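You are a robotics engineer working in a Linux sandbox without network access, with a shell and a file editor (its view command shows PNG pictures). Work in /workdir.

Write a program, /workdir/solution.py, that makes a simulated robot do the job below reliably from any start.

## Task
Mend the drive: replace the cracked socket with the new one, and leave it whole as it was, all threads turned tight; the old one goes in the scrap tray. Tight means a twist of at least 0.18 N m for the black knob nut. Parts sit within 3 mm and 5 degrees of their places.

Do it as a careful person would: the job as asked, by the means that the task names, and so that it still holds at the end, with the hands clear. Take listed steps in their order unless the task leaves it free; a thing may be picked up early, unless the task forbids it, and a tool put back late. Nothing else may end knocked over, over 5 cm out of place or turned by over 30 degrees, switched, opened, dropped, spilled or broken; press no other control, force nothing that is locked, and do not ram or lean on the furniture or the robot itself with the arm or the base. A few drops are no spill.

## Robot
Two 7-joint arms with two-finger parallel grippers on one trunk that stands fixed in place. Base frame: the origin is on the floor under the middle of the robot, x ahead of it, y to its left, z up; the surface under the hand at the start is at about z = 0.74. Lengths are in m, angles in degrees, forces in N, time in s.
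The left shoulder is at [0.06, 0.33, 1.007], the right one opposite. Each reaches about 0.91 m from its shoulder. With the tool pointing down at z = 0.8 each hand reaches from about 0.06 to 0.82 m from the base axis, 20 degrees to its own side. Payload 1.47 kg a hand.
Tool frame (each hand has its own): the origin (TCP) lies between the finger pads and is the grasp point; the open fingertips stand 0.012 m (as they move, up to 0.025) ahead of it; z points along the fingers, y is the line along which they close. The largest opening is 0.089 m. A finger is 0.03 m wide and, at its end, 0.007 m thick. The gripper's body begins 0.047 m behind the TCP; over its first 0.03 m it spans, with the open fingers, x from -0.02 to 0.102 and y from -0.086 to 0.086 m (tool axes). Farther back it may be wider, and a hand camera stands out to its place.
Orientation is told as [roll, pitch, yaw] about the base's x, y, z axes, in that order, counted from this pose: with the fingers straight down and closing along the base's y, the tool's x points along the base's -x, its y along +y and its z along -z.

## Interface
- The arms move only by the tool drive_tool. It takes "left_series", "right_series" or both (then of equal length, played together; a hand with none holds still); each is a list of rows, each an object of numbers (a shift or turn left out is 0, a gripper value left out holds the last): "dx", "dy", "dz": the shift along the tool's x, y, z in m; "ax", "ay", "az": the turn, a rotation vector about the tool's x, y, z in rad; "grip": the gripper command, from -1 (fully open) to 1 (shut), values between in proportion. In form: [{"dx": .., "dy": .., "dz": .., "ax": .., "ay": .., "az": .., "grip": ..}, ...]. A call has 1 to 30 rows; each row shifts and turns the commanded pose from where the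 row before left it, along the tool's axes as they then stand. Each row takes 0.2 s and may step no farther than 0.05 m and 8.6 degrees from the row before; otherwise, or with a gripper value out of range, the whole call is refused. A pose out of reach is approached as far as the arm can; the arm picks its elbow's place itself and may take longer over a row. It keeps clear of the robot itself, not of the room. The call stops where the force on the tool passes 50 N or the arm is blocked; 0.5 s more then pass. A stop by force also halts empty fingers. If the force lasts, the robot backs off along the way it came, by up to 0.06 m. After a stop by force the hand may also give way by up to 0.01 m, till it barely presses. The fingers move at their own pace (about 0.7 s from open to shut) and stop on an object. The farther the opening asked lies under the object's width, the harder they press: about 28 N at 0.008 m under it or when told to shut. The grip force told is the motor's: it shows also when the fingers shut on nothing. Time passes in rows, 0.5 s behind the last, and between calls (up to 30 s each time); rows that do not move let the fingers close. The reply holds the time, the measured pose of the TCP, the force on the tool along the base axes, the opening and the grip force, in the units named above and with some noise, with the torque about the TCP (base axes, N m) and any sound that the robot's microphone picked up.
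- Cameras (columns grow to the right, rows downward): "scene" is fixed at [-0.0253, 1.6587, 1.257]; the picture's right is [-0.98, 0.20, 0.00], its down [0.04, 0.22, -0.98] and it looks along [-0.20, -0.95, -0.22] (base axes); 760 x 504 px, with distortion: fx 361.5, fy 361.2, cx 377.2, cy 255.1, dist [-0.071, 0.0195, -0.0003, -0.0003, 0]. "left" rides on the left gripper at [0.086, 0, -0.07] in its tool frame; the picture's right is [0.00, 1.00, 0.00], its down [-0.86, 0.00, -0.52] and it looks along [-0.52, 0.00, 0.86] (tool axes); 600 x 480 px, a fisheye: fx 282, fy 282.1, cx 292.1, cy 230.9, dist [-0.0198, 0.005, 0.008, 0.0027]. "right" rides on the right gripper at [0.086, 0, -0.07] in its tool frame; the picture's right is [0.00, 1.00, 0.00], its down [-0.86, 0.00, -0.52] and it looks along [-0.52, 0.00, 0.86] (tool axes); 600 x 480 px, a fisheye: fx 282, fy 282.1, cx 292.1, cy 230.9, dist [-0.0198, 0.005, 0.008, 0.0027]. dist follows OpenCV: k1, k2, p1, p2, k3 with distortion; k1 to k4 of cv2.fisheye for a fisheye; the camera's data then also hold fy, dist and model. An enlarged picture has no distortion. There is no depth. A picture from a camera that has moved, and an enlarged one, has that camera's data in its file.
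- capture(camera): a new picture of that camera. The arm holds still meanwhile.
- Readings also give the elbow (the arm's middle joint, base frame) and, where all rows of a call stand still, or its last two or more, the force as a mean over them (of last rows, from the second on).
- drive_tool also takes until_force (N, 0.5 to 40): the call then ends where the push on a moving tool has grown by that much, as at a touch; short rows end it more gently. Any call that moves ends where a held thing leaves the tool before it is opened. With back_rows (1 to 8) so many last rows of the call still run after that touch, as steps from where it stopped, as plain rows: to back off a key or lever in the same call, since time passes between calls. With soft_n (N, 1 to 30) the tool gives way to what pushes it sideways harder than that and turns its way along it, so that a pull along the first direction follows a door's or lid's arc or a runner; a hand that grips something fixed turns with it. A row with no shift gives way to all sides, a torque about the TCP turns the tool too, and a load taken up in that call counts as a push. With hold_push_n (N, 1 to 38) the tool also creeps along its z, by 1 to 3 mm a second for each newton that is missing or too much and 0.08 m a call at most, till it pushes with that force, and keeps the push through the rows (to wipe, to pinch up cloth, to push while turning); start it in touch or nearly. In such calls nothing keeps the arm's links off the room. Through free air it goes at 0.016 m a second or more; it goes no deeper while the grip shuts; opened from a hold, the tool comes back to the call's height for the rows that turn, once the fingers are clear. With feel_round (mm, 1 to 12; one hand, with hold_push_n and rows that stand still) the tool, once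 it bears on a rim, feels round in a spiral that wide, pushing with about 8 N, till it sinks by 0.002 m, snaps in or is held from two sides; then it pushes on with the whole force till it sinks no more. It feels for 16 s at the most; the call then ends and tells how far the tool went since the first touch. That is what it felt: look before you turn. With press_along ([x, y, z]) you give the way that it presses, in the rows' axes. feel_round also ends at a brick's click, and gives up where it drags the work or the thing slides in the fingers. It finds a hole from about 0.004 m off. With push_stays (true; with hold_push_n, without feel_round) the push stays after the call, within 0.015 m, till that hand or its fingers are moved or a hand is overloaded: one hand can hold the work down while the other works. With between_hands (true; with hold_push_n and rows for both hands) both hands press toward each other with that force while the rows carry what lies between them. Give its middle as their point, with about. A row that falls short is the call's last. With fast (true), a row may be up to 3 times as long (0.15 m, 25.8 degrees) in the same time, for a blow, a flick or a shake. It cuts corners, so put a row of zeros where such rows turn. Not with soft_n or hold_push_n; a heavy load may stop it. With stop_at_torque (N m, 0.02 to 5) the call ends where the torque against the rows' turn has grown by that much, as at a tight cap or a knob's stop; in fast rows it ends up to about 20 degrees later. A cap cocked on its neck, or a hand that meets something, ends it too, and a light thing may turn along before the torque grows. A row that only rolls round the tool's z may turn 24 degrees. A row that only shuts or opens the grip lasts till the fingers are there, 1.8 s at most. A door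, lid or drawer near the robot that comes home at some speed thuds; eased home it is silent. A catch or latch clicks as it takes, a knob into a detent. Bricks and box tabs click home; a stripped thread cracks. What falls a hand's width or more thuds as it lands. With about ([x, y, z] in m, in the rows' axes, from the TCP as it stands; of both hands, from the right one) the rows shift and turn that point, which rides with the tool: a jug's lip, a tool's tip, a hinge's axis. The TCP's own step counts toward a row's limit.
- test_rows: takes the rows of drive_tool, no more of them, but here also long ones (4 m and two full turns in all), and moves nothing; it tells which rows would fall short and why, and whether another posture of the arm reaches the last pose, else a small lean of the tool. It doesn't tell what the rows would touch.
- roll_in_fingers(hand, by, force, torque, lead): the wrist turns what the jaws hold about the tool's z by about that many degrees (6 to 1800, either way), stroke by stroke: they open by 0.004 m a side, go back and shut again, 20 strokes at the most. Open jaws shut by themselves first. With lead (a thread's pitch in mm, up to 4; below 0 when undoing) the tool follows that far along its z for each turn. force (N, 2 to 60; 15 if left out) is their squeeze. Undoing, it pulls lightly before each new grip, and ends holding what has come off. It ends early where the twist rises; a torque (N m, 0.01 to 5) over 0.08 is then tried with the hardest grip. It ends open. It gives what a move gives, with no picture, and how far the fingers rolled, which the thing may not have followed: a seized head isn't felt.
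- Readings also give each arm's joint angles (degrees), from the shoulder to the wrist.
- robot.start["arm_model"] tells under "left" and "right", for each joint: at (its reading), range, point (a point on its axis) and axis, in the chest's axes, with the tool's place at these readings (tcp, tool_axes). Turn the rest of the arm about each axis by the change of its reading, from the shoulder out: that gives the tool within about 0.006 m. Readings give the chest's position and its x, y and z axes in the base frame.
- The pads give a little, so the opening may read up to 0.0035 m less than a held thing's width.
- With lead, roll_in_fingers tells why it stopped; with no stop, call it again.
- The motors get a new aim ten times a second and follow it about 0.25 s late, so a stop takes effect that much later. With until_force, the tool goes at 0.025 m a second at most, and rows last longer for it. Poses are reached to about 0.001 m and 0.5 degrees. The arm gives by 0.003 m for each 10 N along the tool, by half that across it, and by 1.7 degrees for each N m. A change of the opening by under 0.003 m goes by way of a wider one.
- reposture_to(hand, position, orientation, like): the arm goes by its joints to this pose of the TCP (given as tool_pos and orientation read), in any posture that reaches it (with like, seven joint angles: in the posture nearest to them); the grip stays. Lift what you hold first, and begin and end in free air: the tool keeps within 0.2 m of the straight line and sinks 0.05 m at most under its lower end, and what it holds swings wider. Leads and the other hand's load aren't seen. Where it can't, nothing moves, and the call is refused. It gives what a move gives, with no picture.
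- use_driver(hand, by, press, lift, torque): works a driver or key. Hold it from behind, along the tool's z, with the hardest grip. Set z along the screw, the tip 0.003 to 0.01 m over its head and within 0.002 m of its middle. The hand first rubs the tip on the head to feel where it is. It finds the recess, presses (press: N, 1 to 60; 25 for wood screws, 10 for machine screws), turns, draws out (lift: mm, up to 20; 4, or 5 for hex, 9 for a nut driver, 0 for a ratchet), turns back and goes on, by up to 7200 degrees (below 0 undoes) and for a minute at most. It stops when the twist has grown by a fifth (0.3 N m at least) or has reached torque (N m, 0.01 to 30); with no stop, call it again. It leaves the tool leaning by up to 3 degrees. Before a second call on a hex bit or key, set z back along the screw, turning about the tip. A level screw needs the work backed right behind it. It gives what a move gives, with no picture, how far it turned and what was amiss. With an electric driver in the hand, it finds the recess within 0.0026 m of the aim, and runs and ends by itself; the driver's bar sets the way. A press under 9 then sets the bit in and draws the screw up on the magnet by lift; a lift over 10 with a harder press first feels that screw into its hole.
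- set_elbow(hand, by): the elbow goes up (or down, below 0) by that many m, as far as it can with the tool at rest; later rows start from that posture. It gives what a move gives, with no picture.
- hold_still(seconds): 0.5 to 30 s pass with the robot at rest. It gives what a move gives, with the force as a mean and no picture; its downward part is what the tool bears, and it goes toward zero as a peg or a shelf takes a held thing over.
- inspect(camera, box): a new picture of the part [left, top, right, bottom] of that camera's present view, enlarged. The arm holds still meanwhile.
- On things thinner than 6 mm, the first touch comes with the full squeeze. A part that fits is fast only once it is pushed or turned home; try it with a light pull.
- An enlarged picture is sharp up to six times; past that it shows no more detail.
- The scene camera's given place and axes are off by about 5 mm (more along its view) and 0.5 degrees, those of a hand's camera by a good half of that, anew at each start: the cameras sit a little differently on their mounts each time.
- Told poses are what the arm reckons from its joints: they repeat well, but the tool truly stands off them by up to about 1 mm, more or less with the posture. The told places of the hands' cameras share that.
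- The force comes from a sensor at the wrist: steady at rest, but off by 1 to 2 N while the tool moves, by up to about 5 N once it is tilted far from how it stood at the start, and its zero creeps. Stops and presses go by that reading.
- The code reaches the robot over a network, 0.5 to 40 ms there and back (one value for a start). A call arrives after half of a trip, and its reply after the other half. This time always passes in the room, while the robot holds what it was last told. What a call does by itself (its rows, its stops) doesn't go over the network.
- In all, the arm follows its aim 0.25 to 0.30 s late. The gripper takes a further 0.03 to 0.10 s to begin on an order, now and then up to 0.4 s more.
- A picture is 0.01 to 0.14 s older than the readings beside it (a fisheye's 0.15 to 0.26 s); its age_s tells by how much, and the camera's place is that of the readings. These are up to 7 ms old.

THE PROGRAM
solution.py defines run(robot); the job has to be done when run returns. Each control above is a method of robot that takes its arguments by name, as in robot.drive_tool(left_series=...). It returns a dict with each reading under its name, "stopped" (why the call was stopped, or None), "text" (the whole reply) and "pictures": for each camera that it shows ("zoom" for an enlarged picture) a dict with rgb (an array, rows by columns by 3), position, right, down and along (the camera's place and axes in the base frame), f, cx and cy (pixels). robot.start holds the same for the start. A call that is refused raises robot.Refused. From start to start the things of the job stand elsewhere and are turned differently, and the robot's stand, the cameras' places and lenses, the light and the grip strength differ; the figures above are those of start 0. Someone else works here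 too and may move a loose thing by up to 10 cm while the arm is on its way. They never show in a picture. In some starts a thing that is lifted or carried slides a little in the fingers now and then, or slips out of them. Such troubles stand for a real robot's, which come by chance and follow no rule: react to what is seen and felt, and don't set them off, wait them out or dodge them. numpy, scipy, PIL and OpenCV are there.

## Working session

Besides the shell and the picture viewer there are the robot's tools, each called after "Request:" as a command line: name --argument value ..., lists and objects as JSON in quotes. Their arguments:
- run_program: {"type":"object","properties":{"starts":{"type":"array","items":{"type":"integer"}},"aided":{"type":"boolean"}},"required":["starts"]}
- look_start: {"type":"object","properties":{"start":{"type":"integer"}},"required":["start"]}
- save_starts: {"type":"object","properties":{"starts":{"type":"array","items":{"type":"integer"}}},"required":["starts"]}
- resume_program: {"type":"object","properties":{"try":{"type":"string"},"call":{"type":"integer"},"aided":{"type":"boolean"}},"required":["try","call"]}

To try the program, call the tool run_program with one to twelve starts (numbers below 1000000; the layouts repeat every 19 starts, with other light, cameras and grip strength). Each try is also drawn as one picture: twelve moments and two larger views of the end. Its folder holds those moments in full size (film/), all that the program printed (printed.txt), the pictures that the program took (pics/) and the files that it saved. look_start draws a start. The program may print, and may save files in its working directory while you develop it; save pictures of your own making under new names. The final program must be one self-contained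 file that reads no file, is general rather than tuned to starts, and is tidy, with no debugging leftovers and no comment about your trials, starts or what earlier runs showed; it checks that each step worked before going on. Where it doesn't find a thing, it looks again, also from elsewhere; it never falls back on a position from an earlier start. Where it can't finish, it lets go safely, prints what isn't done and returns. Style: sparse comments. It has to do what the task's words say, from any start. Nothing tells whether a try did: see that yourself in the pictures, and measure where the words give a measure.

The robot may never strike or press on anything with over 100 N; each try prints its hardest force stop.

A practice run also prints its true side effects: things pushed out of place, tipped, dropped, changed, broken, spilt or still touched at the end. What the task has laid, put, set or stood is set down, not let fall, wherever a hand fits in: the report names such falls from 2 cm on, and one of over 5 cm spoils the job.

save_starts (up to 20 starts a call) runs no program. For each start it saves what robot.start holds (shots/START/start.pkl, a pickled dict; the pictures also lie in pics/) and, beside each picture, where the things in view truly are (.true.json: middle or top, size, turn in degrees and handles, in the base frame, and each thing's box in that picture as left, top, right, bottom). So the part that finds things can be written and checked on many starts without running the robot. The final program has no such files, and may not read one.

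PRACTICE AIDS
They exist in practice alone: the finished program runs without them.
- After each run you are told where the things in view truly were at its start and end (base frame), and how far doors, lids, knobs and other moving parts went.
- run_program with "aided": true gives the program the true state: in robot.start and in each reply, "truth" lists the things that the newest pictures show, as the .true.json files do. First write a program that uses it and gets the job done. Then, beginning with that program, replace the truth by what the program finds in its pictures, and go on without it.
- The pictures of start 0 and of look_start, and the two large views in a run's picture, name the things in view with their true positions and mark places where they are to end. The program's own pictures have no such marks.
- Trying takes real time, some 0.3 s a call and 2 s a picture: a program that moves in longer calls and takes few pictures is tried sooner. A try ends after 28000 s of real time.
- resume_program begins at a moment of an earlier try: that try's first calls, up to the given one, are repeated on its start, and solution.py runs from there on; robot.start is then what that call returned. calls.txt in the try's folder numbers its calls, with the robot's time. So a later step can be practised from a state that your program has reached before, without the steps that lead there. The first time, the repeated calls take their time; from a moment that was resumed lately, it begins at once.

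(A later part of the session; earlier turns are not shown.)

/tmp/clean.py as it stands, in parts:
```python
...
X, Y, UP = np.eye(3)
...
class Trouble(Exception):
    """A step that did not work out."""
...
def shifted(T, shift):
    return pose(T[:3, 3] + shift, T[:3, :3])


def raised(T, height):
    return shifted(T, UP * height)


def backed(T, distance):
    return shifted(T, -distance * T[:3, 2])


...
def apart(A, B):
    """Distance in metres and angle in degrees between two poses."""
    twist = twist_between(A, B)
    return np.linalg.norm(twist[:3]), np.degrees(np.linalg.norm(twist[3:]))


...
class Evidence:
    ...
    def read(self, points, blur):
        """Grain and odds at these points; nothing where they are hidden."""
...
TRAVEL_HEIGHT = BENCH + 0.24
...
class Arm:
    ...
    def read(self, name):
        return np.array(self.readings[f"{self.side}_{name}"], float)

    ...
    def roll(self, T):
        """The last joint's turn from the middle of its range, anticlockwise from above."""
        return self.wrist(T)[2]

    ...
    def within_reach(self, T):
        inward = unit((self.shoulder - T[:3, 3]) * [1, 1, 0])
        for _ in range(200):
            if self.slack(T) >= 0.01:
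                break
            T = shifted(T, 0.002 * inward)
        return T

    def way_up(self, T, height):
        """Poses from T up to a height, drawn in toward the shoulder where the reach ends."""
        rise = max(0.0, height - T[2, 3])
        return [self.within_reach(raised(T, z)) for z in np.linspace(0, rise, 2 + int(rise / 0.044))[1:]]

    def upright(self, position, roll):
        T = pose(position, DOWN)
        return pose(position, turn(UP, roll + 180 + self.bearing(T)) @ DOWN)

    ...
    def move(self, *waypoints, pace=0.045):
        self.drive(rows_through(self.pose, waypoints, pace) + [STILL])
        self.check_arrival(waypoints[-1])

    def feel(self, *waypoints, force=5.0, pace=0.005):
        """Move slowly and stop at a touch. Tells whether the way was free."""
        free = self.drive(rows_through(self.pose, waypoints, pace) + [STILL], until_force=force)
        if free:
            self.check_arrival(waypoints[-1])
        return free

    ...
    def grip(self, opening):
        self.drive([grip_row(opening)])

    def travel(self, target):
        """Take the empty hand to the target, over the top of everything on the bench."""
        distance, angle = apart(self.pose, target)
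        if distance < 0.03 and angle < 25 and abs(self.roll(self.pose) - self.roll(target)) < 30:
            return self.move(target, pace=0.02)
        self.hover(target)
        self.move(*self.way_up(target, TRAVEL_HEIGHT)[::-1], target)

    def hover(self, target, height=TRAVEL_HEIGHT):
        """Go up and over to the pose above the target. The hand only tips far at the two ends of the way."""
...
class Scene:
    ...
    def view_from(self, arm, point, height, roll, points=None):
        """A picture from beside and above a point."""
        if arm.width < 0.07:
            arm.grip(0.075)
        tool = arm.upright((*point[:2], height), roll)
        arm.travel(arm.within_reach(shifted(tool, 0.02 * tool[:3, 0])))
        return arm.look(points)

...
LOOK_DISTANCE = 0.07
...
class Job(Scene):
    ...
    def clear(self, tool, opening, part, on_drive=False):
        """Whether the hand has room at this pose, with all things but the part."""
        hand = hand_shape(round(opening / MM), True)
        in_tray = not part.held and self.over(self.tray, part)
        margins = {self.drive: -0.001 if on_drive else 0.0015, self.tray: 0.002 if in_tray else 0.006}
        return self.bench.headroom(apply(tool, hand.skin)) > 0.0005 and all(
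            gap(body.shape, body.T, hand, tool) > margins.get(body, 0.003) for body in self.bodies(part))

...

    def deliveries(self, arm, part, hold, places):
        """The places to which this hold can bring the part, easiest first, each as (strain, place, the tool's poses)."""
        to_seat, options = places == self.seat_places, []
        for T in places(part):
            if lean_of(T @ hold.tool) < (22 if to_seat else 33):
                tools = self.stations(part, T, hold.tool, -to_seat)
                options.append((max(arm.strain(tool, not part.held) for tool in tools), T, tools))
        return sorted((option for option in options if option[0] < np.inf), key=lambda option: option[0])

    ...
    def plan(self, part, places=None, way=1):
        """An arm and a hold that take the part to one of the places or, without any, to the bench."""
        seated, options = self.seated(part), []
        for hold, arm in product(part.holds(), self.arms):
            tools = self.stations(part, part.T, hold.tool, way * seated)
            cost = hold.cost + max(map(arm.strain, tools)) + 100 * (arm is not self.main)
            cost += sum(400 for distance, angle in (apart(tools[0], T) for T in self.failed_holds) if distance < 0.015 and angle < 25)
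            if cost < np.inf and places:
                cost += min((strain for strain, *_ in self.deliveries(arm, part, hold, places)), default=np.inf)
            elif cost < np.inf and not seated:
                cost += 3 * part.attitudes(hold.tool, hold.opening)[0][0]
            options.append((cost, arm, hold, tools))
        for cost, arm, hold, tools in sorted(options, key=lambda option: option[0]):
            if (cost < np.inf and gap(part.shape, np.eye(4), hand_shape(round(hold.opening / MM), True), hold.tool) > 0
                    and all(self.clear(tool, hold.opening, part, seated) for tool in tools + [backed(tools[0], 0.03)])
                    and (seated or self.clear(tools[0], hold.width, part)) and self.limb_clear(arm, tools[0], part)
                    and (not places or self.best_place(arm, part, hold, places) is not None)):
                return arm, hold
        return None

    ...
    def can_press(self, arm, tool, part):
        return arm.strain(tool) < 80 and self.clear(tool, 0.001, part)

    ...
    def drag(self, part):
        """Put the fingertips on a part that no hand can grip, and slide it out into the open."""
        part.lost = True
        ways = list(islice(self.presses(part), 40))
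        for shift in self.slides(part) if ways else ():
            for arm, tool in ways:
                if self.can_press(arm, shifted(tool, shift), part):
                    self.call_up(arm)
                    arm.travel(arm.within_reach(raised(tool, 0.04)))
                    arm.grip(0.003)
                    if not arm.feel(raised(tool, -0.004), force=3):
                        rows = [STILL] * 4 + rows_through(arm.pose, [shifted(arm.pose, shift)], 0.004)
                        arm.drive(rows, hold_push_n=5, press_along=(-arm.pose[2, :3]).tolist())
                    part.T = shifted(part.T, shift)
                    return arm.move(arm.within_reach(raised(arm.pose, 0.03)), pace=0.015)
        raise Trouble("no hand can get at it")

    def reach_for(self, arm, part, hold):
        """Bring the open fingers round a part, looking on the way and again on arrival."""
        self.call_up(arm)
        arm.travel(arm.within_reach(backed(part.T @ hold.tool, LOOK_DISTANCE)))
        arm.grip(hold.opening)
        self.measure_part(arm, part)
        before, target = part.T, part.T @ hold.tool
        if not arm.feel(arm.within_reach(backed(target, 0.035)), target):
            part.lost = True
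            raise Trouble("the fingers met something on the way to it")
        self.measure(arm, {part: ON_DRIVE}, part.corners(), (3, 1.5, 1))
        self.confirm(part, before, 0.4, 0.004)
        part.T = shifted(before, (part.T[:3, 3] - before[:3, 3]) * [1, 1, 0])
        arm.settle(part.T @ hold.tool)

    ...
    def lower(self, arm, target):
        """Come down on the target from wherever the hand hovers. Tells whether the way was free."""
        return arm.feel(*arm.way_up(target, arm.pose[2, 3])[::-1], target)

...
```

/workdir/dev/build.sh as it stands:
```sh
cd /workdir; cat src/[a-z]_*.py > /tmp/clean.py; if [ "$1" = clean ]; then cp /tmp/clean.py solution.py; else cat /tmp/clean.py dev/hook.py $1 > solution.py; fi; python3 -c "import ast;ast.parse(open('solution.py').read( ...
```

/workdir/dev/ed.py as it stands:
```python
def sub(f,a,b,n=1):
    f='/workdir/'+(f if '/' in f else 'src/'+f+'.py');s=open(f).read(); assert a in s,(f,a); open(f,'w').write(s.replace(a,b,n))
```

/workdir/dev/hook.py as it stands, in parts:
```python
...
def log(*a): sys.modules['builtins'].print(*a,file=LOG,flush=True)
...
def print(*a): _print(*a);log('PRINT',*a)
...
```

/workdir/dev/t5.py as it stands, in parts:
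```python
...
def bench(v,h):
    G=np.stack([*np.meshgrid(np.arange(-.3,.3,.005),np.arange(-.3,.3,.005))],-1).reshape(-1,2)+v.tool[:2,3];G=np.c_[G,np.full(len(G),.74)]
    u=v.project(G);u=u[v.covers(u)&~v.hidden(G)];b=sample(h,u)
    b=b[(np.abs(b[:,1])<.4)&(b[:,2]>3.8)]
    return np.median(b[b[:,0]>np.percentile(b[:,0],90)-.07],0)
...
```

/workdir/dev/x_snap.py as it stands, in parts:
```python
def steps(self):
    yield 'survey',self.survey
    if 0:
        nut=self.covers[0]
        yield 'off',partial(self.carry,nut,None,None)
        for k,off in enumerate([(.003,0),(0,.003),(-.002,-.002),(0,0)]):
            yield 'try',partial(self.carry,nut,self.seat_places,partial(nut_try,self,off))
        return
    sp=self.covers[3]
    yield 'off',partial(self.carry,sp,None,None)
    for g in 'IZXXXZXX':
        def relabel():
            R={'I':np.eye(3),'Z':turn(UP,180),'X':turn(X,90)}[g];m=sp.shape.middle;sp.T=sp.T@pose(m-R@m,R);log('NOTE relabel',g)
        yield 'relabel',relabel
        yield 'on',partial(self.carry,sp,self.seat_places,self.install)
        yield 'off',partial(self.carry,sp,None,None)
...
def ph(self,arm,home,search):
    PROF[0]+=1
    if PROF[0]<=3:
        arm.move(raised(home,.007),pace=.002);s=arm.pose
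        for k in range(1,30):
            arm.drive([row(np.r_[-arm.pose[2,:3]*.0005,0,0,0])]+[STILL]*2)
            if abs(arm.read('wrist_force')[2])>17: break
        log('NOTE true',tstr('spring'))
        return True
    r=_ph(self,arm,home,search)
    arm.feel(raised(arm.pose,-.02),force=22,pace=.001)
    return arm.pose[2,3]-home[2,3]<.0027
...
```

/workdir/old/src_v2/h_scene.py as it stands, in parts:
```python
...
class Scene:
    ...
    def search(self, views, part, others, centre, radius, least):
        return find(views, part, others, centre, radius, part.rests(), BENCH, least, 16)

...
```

```bash
cd /workdir; cat > dev/cl.sh <<'E'
sed -E "s/\[ +/[/g; s/ +/ /g; s/ \]/]/g; s/ q\[[^]]*\]//; s/'until_force': /uf/; s/drive ([lr]) /\1 /; s/stopped in row ([0-9]+) \([a-z]+ hand\):/row \1/; s/ M\[[^]]*\]//; s/ z\[[^]]*\]//g; s/([0-9]{3}\.[0-9])[0-9]/\1/g" | cut -c1-${1:-230}
E
python3 - <<'E'
import re
for s in (9,127):
    L=open(f'/workdir/runs/026_start{s}/log.txt').read().split('\n');print('==',s)
    for i,l in enumerate(L):
        if 'relabel' in l or 'KEYS' in l or 'picture reply' in l: print(l[:420])
        if l.startswith('> push_home'):
            seg=[];j=i+1
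            while not L[j].startswith('>') and j<len(L)-1: seg.append(L[j]);j+=1
            o=[]
            for x in seg:
                m=re.search(r'p\[[^\]]* ([\d.]+) *\] o.*?F\[ *(\S+) +(\S+) +(\S+) *\]',x)
                if m: o.append('%s:%.0f%s'%(m.group(1),float(m.group(4)),'*'+x.split('heard: ')[1][:9] if 'heard' in x else ''))
            print(i,' '.join(o),[re.findall(r'y\S+ t\d+',x)[-1] for x in seg if 'true' in x][-1:])
E
```

```text
== 9
KEYS ['stopped', 'text', 't', 'left_tool_pos', 'left_orientation', 'left_wrist_force', 'left_moment', 'left_grip_width', 'left_grip_force', 'left_joint angles', 'left_elbow', 'right_tool_pos', 'right_orientation', 'right_wrist_force', 'right_moment', 'right_grip_width', 'right_grip_force', 'right_joint angles', 'right_elbow', "left joints allow a turn about the tool's z of", 'chest position', 'chest axes', 'heard', '
NOTE relabel X
NOTE relabel X
NOTE relabel X
NOTE relabel X
543 889.5:0 885.6:2*snap 885.6:2 885.5:0 955.5:0 ['y-112.0 t0']
NOTE relabel X
669 884.3:6*snap 884.3:-0 884.2:0 884.2:0 954.:-0 ['y-112.0 t0']
NOTE relabel X
776 884.8:4 884.8:1 884.8:2 884.1:0 955.:-0 ['y-113.0 t90']
NOTE relabel X
886 883.7:4 883.7:1 883.7:1 882.4:1 954.3:0 ['y-112.0 t90']
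NOTE relabel X
997 882.2:3*snap 882.1:0 882.:-0 881.8:0 949.8:0 ['y-112.0 t0']
== 127
KEYS ['stopped', 'text', 't', 'left_tool_pos', 'left_orientation', 'left_wrist_force', 'left_mean force', 'left_moment', 'left_grip_width', 'left_grip_force', 'left_joint angles', 'left_elbow', 'right_tool_pos', 'right_orientation', 'right_wrist_force', 'right_mean force', 'right_moment', 'right_grip_width', 'right_grip_force', 'right_joint angles', 'right_elbow', "left joints allow a turn about the tool's z of", 'ch
NOTE relabel X
NOTE relabel X
NOTE relabel X
PRINT Stopped: the spring pack could not be moved. Not done: on; off; relabel; on; off; relabel; on; off; relabel; on; off; relabel; on; off; relabel; on; off.
```

```bash
cd /workdir; grep -n "NOTE\|PRINT\|^> pick\|^> drag\|heard" runs/026_start9/log.txt | bash dev/cl.sh 170 | sed -E 's/\(real [0-9]+\)//'; python3 - <<'E'
import re
L=open('/workdir/runs/026_start9/log.txt').read().split('\n')
for i,l in enumerate(L):
    if 'NOTE true' in l:
        o=[]
        for x in L[i-26:i]:
            m=re.search(r'n3  p\[[^\]]* ([\d.]+) *\] o.*?F\[ *(\S+) +(\S+) +(\S+) *\]',x)
            if m: o.append('%s:%.1f%s'%(m.group(1),float(m.group(4)),'*'+x.split('heard: ')[1][:9] if 'heard' in x else ''))
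        print(*o)
E
```

```text
20:> pick left spring pack lean 0 w12 
30:KEYS ['stopped', 'text', 't', 'left_tool_pos', 'left_orientation', 'left_wrist_force', 'left_moment', 'left_grip_width', 'left_grip_force', 'left_joint angles', 'left_
31: c22 l t47 n6 {uf15} p[549.7 234.8 907.] o[0. -0.1 -112.] F[0.5 -0.1 -0.2] w11.2 heard: pop
46:NOTE relabel X
48:> pick left spring pack lean 30 w61 
78:PRINT spring pack: the spring pack is not where it was
100:NOTE located True spring pack [549.2 489.3 741.5] y152.5 t0.7 m0.84 {[0.55, 0.489, 0.747] y152.0 t90} loc020
101:> pick left spring pack lean 0 w12 
155:NOTE true {[0.551, 0.236, 0.864] y-112.0 t90}
161:> pick left spring pack lean 0 w12 
185:NOTE relabel X
187:> pick left spring pack lean 30 w61 
216:PRINT spring pack: the spring pack is not where it was
238:NOTE located True spring pack [549.1 488.0 741.3] y146.6 t2.0 m0.75 {[0.549, 0.487, 0.747] y146.0 t180} loc042
239:> pick left spring pack lean 2 w12 
293:NOTE true {[0.551, 0.236, 0.864] y-112.0 t180}
299:> pick left spring pack lean 0 w12 
324:NOTE relabel X
326:> pick left spring pack lean 30 w61 
356:PRINT spring pack: the spring pack is not where it was
378:NOTE located True spring pack [512.3 456.3 741.3] y43.3 t1.8 m0.84 {[0.513, 0.456, 0.747] y43.0 t90} loc064
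379:> pick left spring pack lean 2 w12 
433:NOTE true {[0.55, 0.235, 0.864] y-112.0 t90}
439:> pick left spring pack lean 0 w12 
465:NOTE relabel X
467:> pick left spring pack lean 30 w61 
496:PRINT spring pack: the spring pack is not where it was
518:NOTE located True spring pack [549.9 488.1 741.4] y158.4 t1.1 m0.85 {[0.55, 0.488, 0.747] y158.0 t0} loc086
519:> pick left spring pack lean 1 w12 
546: c410 l t712 n16 {uf12} p[549.8 234.9 885.6] o[-0.1 0.3 -111.6] F[-2.3 0.6 2.3] w11.2 row 11 TOUCH heard: snap
553:> pick left spring pack lean 0 w12 
562: c421 l t728 n6 {uf15} p[549.7 234.7 907.6] o[0. 0.3 -112.1] F[0.4 0.3 -0.5] w11.2 heard: pop
577:NOTE relabel X
579:> pick left spring pack lean 30 w61 
589:PRINT spring pack: the spring pack is not where it was
610:NOTE located True spring pack [463.5 253.1 741.5] y-171.5 t0.4 m0.83 {[0.464, 0.253, 0.747] y-171.0 t0} loc105
611:> pick left spring pack lean 0 w61 
631:PRINT spring pack: it has slid in the fingers
645:> pick left spring pack lean 0 w12 
671: c494 l t864 n11 {uf8} p[549.7 234.8 884.3] o[-0.2 -0.8 -111.9] F[-2.8 0.9 5.6] w11.2 heard: snap
679:> pick left spring pack lean 0 w12 
688: c506 l t882 n6 {uf15} p[548.9 234.8 908.2] o[-0.1 0.4 -111.9] F[0.7 -0.2 -0.6] w11.2 heard: pop
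703:NOTE relabel X
705:> pick left spring pack lean 5 w61 
751:NOTE located True spring pack [504.3 450.2 741.6] y7.6 t0.5 m0.83 {[0.505, 0.45, 0.747] y8.0 t90} loc132
752:> pick left spring pack lean 0 w12 
786:> pick left spring pack lean 0 w12 
812:NOTE relabel X
814:> pick left spring pack lean 5 w61 
861:NOTE located True spring pack [503.1 461.4 741.6] y10.5 t0.7 m0.85 {[0.504, 0.461, 0.747] y11.0 t90} loc153
862:> pick left spring pack lean 1 w12 
896:> pick left spring pack lean 0 w12 
923:NOTE relabel X
925:> pick left spring pack lean 5 w61 
971:NOTE located True spring pack [504.9 444.6 741.7] y8.5 t0.5 m0.83 {[0.505, 0.445, 0.747] y9.0 t0} loc174
972:> pick left spring pack lean 0 w12 
999: c732 l t1320 n11 {uf8} p[545.2 237.4 882.2] o[-14.6 1.1 67.8] F[3.7 2.3 3.2] w10.9 heard: snap
1007:> pick left spring pack lean 0 w12 
1018: c746 l t1343 n6 {uf15} p[549.2 234.7 907.4] o[0. 0.2 -112.5] F[0.6 -0.2 -0.5] w11.2 heard: pop
1033:PRINT The drive is mended.
890.8:-0.1 889.9:0.3 889.8:0.2 889.3:1.6 889.1:1.5 888.9:2.3 888.7:3.1 885.8:3.1 886.1:-0.6 886.3:-0.4 886.:1.2 885.7:0.8 885.3:1.3 884.9:1.5 884.5:1.4 884.5:1.4 884.4:3.7 884.4:3.7 884.1:5.0 884.1:5.0 884.:6.7 884.:6.7 884.:8.4 884.:8.3 883.9:10.3 883.9:10.5
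891.2:0.0 890.1:0.0 890.2:0.1 889.6:0.7 889.3:1.1 889.:1.9 888.4:0.9 887.8:0.6 887.5:0.4 886.8:0.7 886.3:0.8 886.2:0.5 885.4:0.8 885.2:1.5 885.2:1.4 885.1:3.9 885.1:4.1 885.1:4.1 885.:5.0 885.:4.9 884.9:7.2 884.9:6.9 884.6:8.7 884.6:8.7 884.5:10.1 884.5:10.0
890.9:-0.1 889.7:-0.1 889.8:-0.2 889.:-0.3 889.1:-0.4 889.:-0.4 887.9:-0.2 887.9:-0.3 887.3:0.4 886.3:0.4 886.2:0.0 885.2:0.5 885.3:0.5 884.8:1.4 884.8:1.6 884.8:2.3 884.7:4.6 884.7:4.6 884.7:6.4 884.7:6.4 884.7:7.3 884.7:7.4 884.7:9.6 884.7:9.6 884.7:10.8 884.6:10.8
```

```bash
cd /workdir; grep -n "NOTE\|PRINT\|^> pick\|^> drag\|heard" runs/026_start127/log.txt | bash dev/cl.sh 170 | sed -E 's/\(real [0-9]+\)//' | head -60; python3 - <<'E'
import re
L=open('/workdir/runs/026_start127/log.txt').read().split('\n')
for i,l in enumerate(L):
    if 'NOTE true' in l:
        o=[]
        for x in L[i-26:i]:
            m=re.search(r'n3  p\[[^\]]* ([\d.]+) *\] o.*?F\[ *(\S+) +(\S+) +(\S+) *\]',x)
            if m: o.append('%s:%.1f%s'%(m.group(1),float(m.group(4)),'*'+x.split('heard: ')[1][:9] if 'heard' in x else ''))
        print(*o)
E
```

```text
20:> pick left spring pack lean 0 w12 
29:KEYS ['stopped', 'text', 't', 'left_tool_pos', 'left_orientation', 'left_wrist_force', 'left_mean force', 'left_moment', 'left_grip_width', 'left_grip_force', 'left_jo
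30: c21 l t49 n1 p[607.1 99.7 886.4] o[-0.2 0.1 69.9] F[1.04 -0.41 0.19] w11.1 heard: pop
46:NOTE relabel X
48:> pick left spring pack lean 30 w61 
78:PRINT spring pack: the spring pack is not where it was
100:NOTE located True spring pack [504.9 189.1 741.1] y-50.6 t0.6 m0.78 {[0.505, 0.19, 0.747] y-50.0 t90} loc020
101:> pick left spring pack lean 1 w12 
156:NOTE true {[0.608, 0.1, 0.864] y-109.0 t91}
162:> pick left spring pack lean 0 w12 
186:NOTE relabel X
188:> pick left spring pack lean 30 w61 
217:PRINT spring pack: the spring pack is not where it was
239:NOTE located True spring pack [525.0 255.1 741.3] y-39.2 t1.2 m0.77 {[0.525, 0.256, 0.747] y-39.0 t180} loc042
240:> pick left spring pack lean 1 w12 
295:NOTE true {[0.608, 0.1, 0.864] y-110.0 t180}
301:> pick left spring pack lean 0 w12 
325:NOTE relabel X
327:> pick left spring pack lean 30 w61 
342: c256 repos l t427 n0 p[535.5 213.9 982.5] o[1.7 -17.6 27.9] F[1.8 2.2 -0.2] w0.0 stopped (left hand): the held thing left the tool heard: thud
343:PRINT spring pack: it slipped out of the fingers
363:NOTE located True spring pack [615.3 151.5 753.4] y-97.8 t0.8 m0.66 {[0.616, 0.152, 0.759] y-98.0 t180} loc062
364:> drag spring pack 
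368:PRINT spring pack: the left hand fell short of its aim
371:PRINT spring pack: the left hand was row 1 the force on the tool passed its limit at 50 N (the readings are from after the stop); the commanded pose is now the measur
393:NOTE located True spring pack [615.3 151.4 753.7] y-97.8 t0.8 m0.58 {[0.616, 0.152, 0.759] y-98.0 t180} loc068
394:> drag spring pack 
398:PRINT spring pack: the left hand was row 6 the force on the tool passed its limit at 50 N (the readings are from after the stop); the commanded pose is now the measur
420:NOTE located True spring pack [615.0 151.5 753.7] y-98.0 t0.8 m0.61 {[0.616, 0.152, 0.759] y-98.0 t180} loc074
421:> drag spring pack 
425:PRINT spring pack: the left hand was row 6 the force on the tool passed its limit at 50 N (the readings are from after the stop); the commanded pose is now the measur
447:NOTE located True spring pack [615.1 151.6 753.3] y-97.9 t1.7 m0.63 {[0.616, 0.152, 0.759] y-98.0 t180} loc080
448:> drag spring pack 
452:PRINT spring pack: the left hand was row 6 the force on the tool passed its limit at 50 N (the readings are from after the stop); the commanded pose is now the measur
474:NOTE located True spring pack [615.3 152.0 752.4] y-97.9 t1.0 m0.67 {[0.616, 0.152, 0.759] y-98.0 t180} loc086
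475:> drag spring pack 
479:PRINT spring pack: the left hand was row 6 the force on the tool passed its limit at 51 N (the readings are from after the stop); the commanded pose is now the measur
501:NOTE located True spring pack [615.4 151.5 753.7] y-98.0 t0.8 m0.62 {[0.616, 0.152, 0.759] y-98.0 t180} loc092
502:> drag spring pack 
506:PRINT spring pack: the left hand was row 6 the force on the tool passed its limit at 50 N (the readings are from after the stop); the commanded pose is now the measur
528:NOTE located True spring pack [615.3 151.6 753.4] y-98.1 t1.3 m0.64 {[0.616, 0.152, 0.759] y-98.0 t180} loc098
529:> drag spring pack 
533:PRINT spring pack: the left hand was row 6 the force on the tool passed its limit at 50 N (the readings are from after the stop); the commanded pose is now the measur
555:NOTE located True spring pack [615.1 151.5 753.6] y-98.3 t1.6 m0.61 {[0.616, 0.152, 0.759] y-98.0 t180} loc104
556:> drag spring pack 
560:PRINT spring pack: the left hand was row 6 the force on the tool passed its limit at 50 N (the readings are from after the stop); the commanded pose is now the measur
582:NOTE located True spring pack [615.5 151.4 753.5] y-98.0 t0.2 m0.62 {[0.616, 0.152, 0.759] y-98.0 t180} loc110
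583:> drag spring pack 
587:PRINT spring pack: the left hand was row 6 the force on the tool passed its limit at 50 N (the readings are from after the stop); the commanded pose is now the measur
609:NOTE located True spring pack [615.3 151.7 753.6] y-98.0 t1.3 m0.65 {[0.616, 0.152, 0.759] y-98.0 t180} loc116
610:> drag spring pack 
614:PRINT spring pack: the left hand was row 6 the force on the tool passed its limit at 51 N (the readings are from after the stop); the commanded pose is now the measur
636:NOTE located True spring pack [615.1 151.7 753.3] y-97.7 t0.3 m0.65 {[0.616, 0.152, 0.759] y-98.0 t180} loc122
637:> drag spring pack 
641:PRINT spring pack: the left hand was row 6 the force on the tool passed its limit at 50 N (the readings are from after the stop); the commanded pose is now the measur
663:NOTE located True spring pack [614.7 151.6 753.8] y-97.8 t1.8 m0.67 {[0.616, 0.152, 0.759] y-98.0 t180} loc128
664:> drag spring pack 
668:PRINT spring pack: the left hand was row 6 the force on the tool passed its limit at 50 N (the readings are from after the stop); the commanded pose is now the measur
669:PRINT Stopped: the spring pack could not be moved. Not done: on; off; relabel; on; off; relabel; on; off; relabel; on; off; relabel; on; off; relabel; on; off.
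890.9:0.1 891.:0.1 890.:-0.1 890.:0.0 888.9:0.2 889.:-0.0 887.8:0.2 887.8:0.1 886.7:0.2 886.7:0.1 885.7:0.2 885.7:0.2 885.5:1.7 885.5:2.3 885.5:2.5 885.4:4.0 885.3:4.0 885.3:5.0 885.3:5.5 885.3:5.4 885.2:6.4 885.2:6.3 885.1:8.4 885.1:7.8 885.1:9.3 885.1:9.3
889.7:-0.0 888.7:0.2 888.8:0.2 887.6:0.1 887.6:0.1 886.5:0.1 886.6:0.0 885.6:0.1 885.7:0.1 884.3:0.2 884.4:0.2 884.2:1.5 884.2:2.1 884.2:2.3 884.1:4.1 884.1:4.1 884.1:5.7 884.1:5.6 884.1:6.5 884.:6.5 884.4:8.7 884.4:8.7 884.3:9.6 884.3:9.6 884.3:11.8 884.3:11.8
```

```bash
cd /workdir; grep -h KEYS runs/026_start9/log.txt | cut -c400-; sed -n 364,372p runs/026_start127/log.txt | bash dev/cl.sh; python3 - <<'E'
exec(open('/workdir/dev/ed.py').read())
sub('f_arm','''    def travel(self, target):
        """Take the empty hand to the target, over the top of everything on the bench."""
        distance, angle = apart(self.pose, target)
        if distance < 0.03 and angle < 25 and abs(self.roll(self.pose) - self.roll(target)) < 30:
            return self.move(target, pace=0.02)
        self.hover(target)
        self.move(*self.way_up(target, TRAVEL_HEIGHT)[::-1], target)
''','''    def travel(self, target, opening=None):
        """Take the empty hand to the target, over the top of everything on the bench."""
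        distance, angle = apart(self.pose, target)
        far = distance > 0.03 or angle > 25 or abs(self.roll(self.pose) - self.roll(target)) > 30
        if far:
            self.hover(target)
        if opening and abs(self.width - opening) > 0.001:
            self.grip(opening)
        if far:
            self.move(*self.way_up(target, TRAVEL_HEIGHT)[::-1], target)
        else:
            self.move(target, pace=0.02)
''')
sub('h_scene','''        if arm.width < 0.07:
            arm.grip(0.075)
        tool = arm.upright((*point[:2], height), roll)
        arm.travel(arm.within_reach(shifted(tool, 0.02 * tool[:3, 0])))
''','''        tool = arm.upright((*point[:2], height), roll)
        arm.travel(arm.within_reach(shifted(tool, 0.02 * tool[:3, 0])), max(arm.width, 0.075))
''')
sub('i_job','''        arm.travel(arm.within_reach(backed(part.T @ hold.tool, LOOK_DISTANCE)))
        arm.grip(hold.opening)
''','''        arm.travel(arm.within_reach(backed(part.T @ hold.tool, LOOK_DISTANCE)), hold.opening)
''')
sub('i_job','''                    arm.travel(arm.within_reach(raised(tool, 0.04)))
                    arm.grip(0.003)
                    if not arm.feel(raised(tool, -0.004), force=3):
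''','''                    arm.travel(arm.within_reach(raised(tool, 0.1)), 0.003)
                    if not self.lower(arm, raised(tool, 0.006)):
                        raise Trouble("the fingers met something on the way to it")
                    if not arm.feel(raised(tool, -0.004), force=3):
''')
sub('i_job','''                if self.can_press(arm, shifted(tool, shift), part):
''','''                if all(self.can_press(arm, shifted(tool, offset), part) for offset in (shift, 0.03 * UP, 0.06 * UP, shift + 0.04 * UP)):
''')
sub('i_job','''                    and all(self.clear(tool, hold.opening, part, seated) for tool in tools + [backed(tools[0], 0.03)])
''','''                    and all(self.clear(tool, hold.opening, part, seated) for tool in tools + self.approach(tools[0]))
''')
sub('i_job','''    def deliveries(self''','''    def approach(self, tool):
        """Poses on the way by which the hand comes to a part."""
        return [backed(tool, 0.03), backed(tool, LOOK_DISTANCE), raised(backed(tool, LOOK_DISTANCE), 0.04)]

    def deliveries(self''')
sub('dev/x_snap.py',"for g in 'IZXXXZXX':","for g in 'IZZI':")
sub('dev/x_snap.py',"def relabel():","def relabel(g=g):")
sub('dev/x_snap.py',"range(1,30)","range(1,40)")
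sub('dev/x_snap.py',"[2])>17","[2])>26")
E
bash dev/build.sh dev/x_snap.py
```

```text
est axes', 'heard', 'truth', 'pictures'] pop
> drag spring pack (real 812)
 c278 l t483 n3 p[600. 133.5 981.1] o[-0.1 0. 46.8] F[-0.1 -0.2 -0.2] w75.3 
 c279 repos l t485 n0 p[607.2 143.2 980.4] o[-29.3 15.7 70.6] F[-0.6 -0.3 -0.1] w75.3 
 c280 l t486 n6 p[618.6 138. 866.4] o[-34. 14.6 70.] F[1.7 -3.6 37.7] w84.0 
PRINT spring pack: the left hand fell short of its aim
> recover (real 844)
 c281 l t487 n1 p[617. 138.8 864.9] o[-34.7 14.2 69.8] F[0.74 -3.07 37.8] w88.5 row 1 the force on the tool passed its limit at 50 N (the readings are from after the stop) stops so far: 1, the hardest at 50 N
PRINT spring pack: the left hand was row 1 the force on the tool passed its limit at 50 N (the readings are from after the stop); the commanded pose is now the measured one
> recover (real 847)
1962 solution.py
```

Request:
run_program --starts '[9,127]' --aided true

```text
start 9: the program ran to its end; ended at 432 s after 296 calls; force stops 0; side effects: none; picture: runs/027_start9/film.png
truly, at the start (base frame, m): drive frame middle [0.599, 0.245, 0.805], turned -112.0 degrees; new socket middle [0.522, -0.177, 0.752], turned 171.0 degrees; keeper block middle [0.586, 0.198, 0.846], turned -112.0 degrees; drive motor middle [0.602, 0.274, 0.816], turned -112.0 degrees; pulley guard middle [0.605, 0.242, 0.872], turned -112.0 degrees; tension spring pack middle [0.55, 0.235, 0.864], turned -112.0 degrees; black knob nut middle [0.645, 0.339, 0.873], turned -112.0 degrees; black knob nut middle [0.565, 0.145, 0.873], turned -112.0 degrees; cracked socket middle [0.594, 0.215, 0.828], turned -112.0 degrees; scrap tray top [0.515, 0.001, 0.744], turned 180.0 degrees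; scrap tray middle [0.515, 0.001, 0.752], turned 177.0 degrees
truly, at the end (base frame, m): drive frame middle [0.599, 0.245, 0.805], turned -112.0 degrees; new socket middle [0.522, -0.177, 0.752], turned 171.0 degrees; keeper block middle [0.586, 0.198, 0.846], turned -112.0 degrees; drive motor middle [0.602, 0.274, 0.816], turned -112.0 degrees; pulley guard middle [0.605, 0.242, 0.872], turned -112.0 degrees; tension spring pack middle [0.478, 0.326, 0.747], turned -173.0 degrees; black knob nut middle [0.644, 0.339, 0.873], turned -112.0 degrees; black knob nut middle [0.565, 0.145, 0.873], turned -112.0 degrees; cracked socket middle [0.594, 0.215, 0.828], turned -113.0 degrees; scrap tray top [0.515, 0.001, 0.744], turned 180.0 degrees; brass thumb nut middle [0.525, -0.625, 0.748], turned -90.0 degrees
spring pack: it has slid in the fingers
The drive is mended.

start 127: the program ran to its end; ended at 568 s after 368 calls; force stops 0; side effects: none; picture: runs/027_start127/film.png
truly, at the start (base frame, m): drive frame middle [0.656, 0.112, 0.805], turned -110.0 degrees; new socket middle [0.547, -0.215, 0.752], turned 101.0 degrees; keeper block middle [0.646, 0.065, 0.846], turned -110.0 degrees; drive motor middle [0.658, 0.142, 0.816], turned -110.0 degrees; pulley guard middle [0.662, 0.11, 0.872], turned -110.0 degrees; tension spring pack middle [0.608, 0.1, 0.864], turned -110.0 degrees; black knob nut middle [0.698, 0.208, 0.873], turned -110.0 degrees; black knob nut middle [0.627, 0.011, 0.873], turned -110.0 degrees; cracked socket middle [0.652, 0.082, 0.828], turned -110.0 degrees; scrap tray top [0.753, -0.293, 0.744], turned -88.0 degrees
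truly, at the end (base frame, m): drive frame middle [0.656, 0.112, 0.805], turned -110.0 degrees; new socket middle [0.547, -0.215, 0.752], turned 101.0 degrees; keeper block middle [0.645, 0.065, 0.846], turned -110.0 degrees; drive motor middle [0.658, 0.142, 0.816], turned -111.0 degrees; pulley guard middle [0.662, 0.11, 0.872], turned -110.0 degrees; tension spring pack middle [0.521, 0.145, 0.747], turned -80.0 degrees; black knob nut middle [0.698, 0.208, 0.873], turned -110.0 degrees; black knob nut middle [0.626, 0.011, 0.873], turned -110.0 degrees; cracked socket middle [0.651, 0.082, 0.828], turned -110.0 degrees; scrap tray top [0.753, -0.293, 0.744], turned -88.0 degrees
spring pack: it has slid in the fingers
spring pack: the spring pack is not where it was
The drive is mended.
```

```bash
cd /workdir; for s in 9 127; do grep -n "NOTE\|PRINT\|^> pick\|^> drag\|heard" runs/027_start$s/log.txt | grep -v KEYS | bash dev/cl.sh 170 | sed -E 's/\(real [0-9]+\)//'; python3 - <<E
import re
L=open('/workdir/runs/027_start$s/log.txt').read().split('\n')
for i,l in enumerate(L):
    if 'NOTE true' in l:
        o=[];j=i
        while 'drive l' in L[j-1]: j-=1
        for x in L[j:i]:
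            m=re.search(r'n3  p\[[^\]]* ([\d.]+) *\] o.*?F\[ *(\S+) +(\S+) +(\S+) *\]',x)
            if m: o.append('%s:%.0f%s'%(m.group(1),float(m.group(4)),'*'+x.split('heard: ')[1][:9] if 'heard' in x else ''))
        print(*o)
E
done
```

```text
20:> pick left spring pack lean 0 w12 
32: c23 l t47 n6 {uf15} p[549.9 234.5 907.] o[0. 0.4 -112.] F[0.2 -0.1 -0.2] w11.2 heard: pop
47:NOTE relabel I
49:> pick left spring pack lean 0 w12 
66:PRINT spring pack: it has slid in the fingers
80:> pick left spring pack lean 0 w12 
117: c76 l t125 n3 p[549.3 234. 884.7] o[-0.4 0.7 -111.7] F[0.44 0.65 0.4] w11.2 heard: snap
142:NOTE true {[0.55, 0.235, 0.864] y-112.0 t0}
148:> pick left spring pack lean 0 w12 
156: c109 l t165 n6 {uf15} p[550.1 234. 906.2] o[0.1 0.1 -111.7] F[1. -0.5 -0.4] w11.2 heard: pop
171:NOTE relabel Z
173:> pick left spring pack lean 0 w12 
212: c147 l t219 n3 p[549.8 235.4 884.8] o[-0.2 0.6 68.4] F[1.9 0.18 1.1] w11.2 heard: snap
236:NOTE true {[0.55, 0.235, 0.864] y68.0 t0}
242:> pick left spring pack lean 0 w12 
253: c182 l t264 n6 {uf15} p[550.5 234.7 907.6] o[0. 0.1 -111.3] F[0.5 0. -0.2] w11.2 heard: pop
268:NOTE relabel Z
270:> pick left spring pack lean 0 w12 
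304: c215 l t314 n3 p[550.1 236.3 884.3] o[-0.1 0.8 68.1] F[1.43 -0.21 0.71] w11.2 heard: snap
331:NOTE true {[0.55, 0.235, 0.864] y-112.0 t0}
337:> pick left spring pack lean 0 w12 
347: c252 l t362 n6 {uf15} p[549.8 234. 907.6] o[0.1 -0.1 -111.9] F[0.7 0. -0.1] w11.2 heard: pop
362:NOTE relabel I
364:> pick left spring pack lean 0 w12 
387: c273 l t396 n11 {uf8} p[549.3 233.3 885.] o[-0.2 0.4 -111.6] F[1.2 0.8 0.6] w11.2 row 11 TOUCH heard: snap
395:> pick left spring pack lean 0 w12 
403: c284 l t413 n6 {uf15} p[548.8 232.8 905.4] o[0.4 -0.4 -112.1] F[0.9 0. -0.6] w11.2 heard: pop
418:PRINT The drive is mended.
891.7:0 890.7:0 890.7:0 889.5:0 889.5:0 888.7:0 888.6:0 887.3:-0 887.4:0 886.6:0 886.7:-0 885.7:1 885.7:1 885.4:2 884.7:0*snap 884.7:3 884.7:3 884.6:5 884.6:5 884.6:7 884.6:7 884.6:8 884.6:8 884.6:10 884.6:10 884.6:12 884.5:12 884.5:14 884.5:13 884.5:15 884.5:15 884.4:17 884.4:17 884.4:19 884.4:19 884.3:21 884.3:21 884.3:20 884.3:22
892.3:0 891.1:0 891.2:0 890.2:-0 890.2:-0 889.1:0 889.2:0 888.1:0 888.2:0 887.:0 887.:0 886.1:0 886.1:0 885.7:2 885.7:2 884.8:1*snap 884.8:2 884.8:2 884.8:5 884.7:5 884.7:6 884.7:6 884.7:7 884.7:7 884.7:9 884.6:9 884.6:11 884.6:11 884.6:12 884.6:12 884.5:14 884.5:14 884.5:16 884.5:16 884.4:16 884.4:18 884.4:17 884.3:19 884.3:19
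890.1:0 890.2:0 889.:-0 889.:-0 887.9:-0 888.:-0 887.:-0 887.1:-0 885.9:0 886.:-0 885.2:1 885.2:1 884.3:1*snap 884.3:-0 884.3:1 884.3:1 884.3:3 884.3:3 884.3:5 884.3:5 884.2:6 884.2:7 884.2:9 884.2:9 884.2:10 884.2:10 884.2:12 884.2:12 884.1:14 884.1:14 884.1:15 884.1:16 884.1:16 884.:17 884.:17 884.:19 884.:19 884.:21 884.:21
20:> pick left spring pack lean 0 w12 
32: c23 l t50 n6 {uf15} p[606.9 99.7 907.2] o[0. -0.2 69.5] F[0. 0. -0.1] w11.1 heard: pop
47:NOTE relabel I
49:> pick left spring pack lean 0 w12 
86: c59 l t98 n3 p[608.2 100.8 885.3] o[-0.1 0. 69.9] F[0.64 0.01 1.36] w11.1 heard: snap
110:NOTE true {[0.608, 0.1, 0.864] y-110.0 t0}
116:> pick left spring pack lean 0 w12 
125: c92 l t137 n6 {uf15} p[606.8 100.6 907.3] o[-0.3 0. 69.4] F[-0.2 0. -0.3] w11.1 heard: pop
140:NOTE relabel Z
142:> pick left spring pack lean 0 w12 
159:PRINT spring pack: it has slid in the fingers
173:> pick left spring pack lean 0 w12 
234:NOTE true {[0.61, 0.1, 0.867] y70.0 t17}
239:PRINT spring pack: the spring pack is not where it was
261:NOTE located True spring pack [610.5 98.72 861.4] y-109.1 t23.4 m0.52 {[0.609, 0.1, 0.866] y71.0 t26} loc038
262:> drag spring pack 
290:NOTE located True spring pack [610.6 100.7 861.2] y-109.1 t22.1 m0.55 {[0.608, 0.102, 0.866] y71.0 t24} loc044
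291:> pick left spring pack lean 23 w12 
331: c255 l t400 n3 p[606.6 97. 885.8] o[-0.3 -6.7 70.] F[-0.23 0.57 1.68] w11.1 heard: snap
356:NOTE true {[0.608, 0.1, 0.864] y70.0 t0}
362:> pick left spring pack lean 0 w12 
371: c289 l t440 n6 {uf15} p[606.7 99.1 908.4] o[0.1 -0.2 69.4] F[-0.3 -0.3 -0.1] w11.1 heard: pop
386:NOTE relabel Z
388:> pick left spring pack lean 0 w12 
410: c309 l t476 n11 {uf8} p[607.6 99.6 884.4] o[-0.2 -0.1 -110.2] F[-2.3 -1.2 4.3] w11.1 heard: snap
418:> pick left spring pack lean 0 w12 
429: c323 l t499 n6 {uf15} p[606.4 99.8 908.] o[-0.1 0.1 69.5] F[0. -0.2 -0.2] w11.1 heard: pop
444:NOTE relabel I
446:> pick left spring pack lean 0 w12 
469: c344 l t531 n11 {uf8} p[607. 99.3 885.] o[-0.4 0.3 69.9] F[0.4 0.6 5.1] w11.1 heard: snap
477:> pick left spring pack lean 0 w12 
486: c356 l t549 n6 {uf15} p[606.7 99.5 907.4] o[-0.1 -0.2 69.4] F[0. -0.1 -0.4] w11.1 heard: pop
501:PRINT The drive is mended.
892.1:-0 892.1:0 890.9:0 891.:0 890.:0 890.1:0 888.9:-0 889.1:-0 887.9:0 888.1:0 887.:-0 887.1:-0 886.3:1 886.3:1 886.1:2 885.3:1*snap 885.3:2 885.3:3 885.3:4 885.3:4 885.3:6 885.3:6 885.2:7 885.2:7 885.2:9 885.2:9 885.2:10 885.1:10 885.1:12 885.1:12 885.1:13 885.:13 885.:15 885.:15 885.:16 885.:16 884.9:18 884.9:18 884.9:18
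896.:5 896.:6 895.9:7 895.8:7 895.6:8 895.6:8 895.5:8 895.6:9 895.6:9 895.5:11 895.4:10 894.7:11 894.6:11 894.1:11 893.6:11 893.5:11 893.3:12 892.8:12 892.7:12 892.2:12 892.1:12 891.7:12 891.7:12 891.5:14 891.4:14 891.4:15 891.4:15 891.3:16 891.3:16 891.2:18 885.9:13 885.7:12 885.5:12 885.4:14 885.4:14 885.3:15 885.3:15 885.3:17 885.3:17
892.5:-0 891.3:-0 891.4:0 890.4:-0 890.5:-0 889.1:-0 889.2:-0 888.4:-0 888.5:-0 887.2:-0 887.3:-0 886.8:1 886.8:1 886.7:2 885.8:2*snap 885.8:2 885.8:3 885.8:4 885.8:5 885.8:6 885.8:7 885.8:7 885.8:9 885.8:9 885.8:10 885.8:10 885.8:12 885.8:12 885.8:12 885.8:12 885.8:14 885.8:14 885.8:15 885.8:15 885.8:17 885.8:17 885.7:18 885.7:18 885.7:20
```

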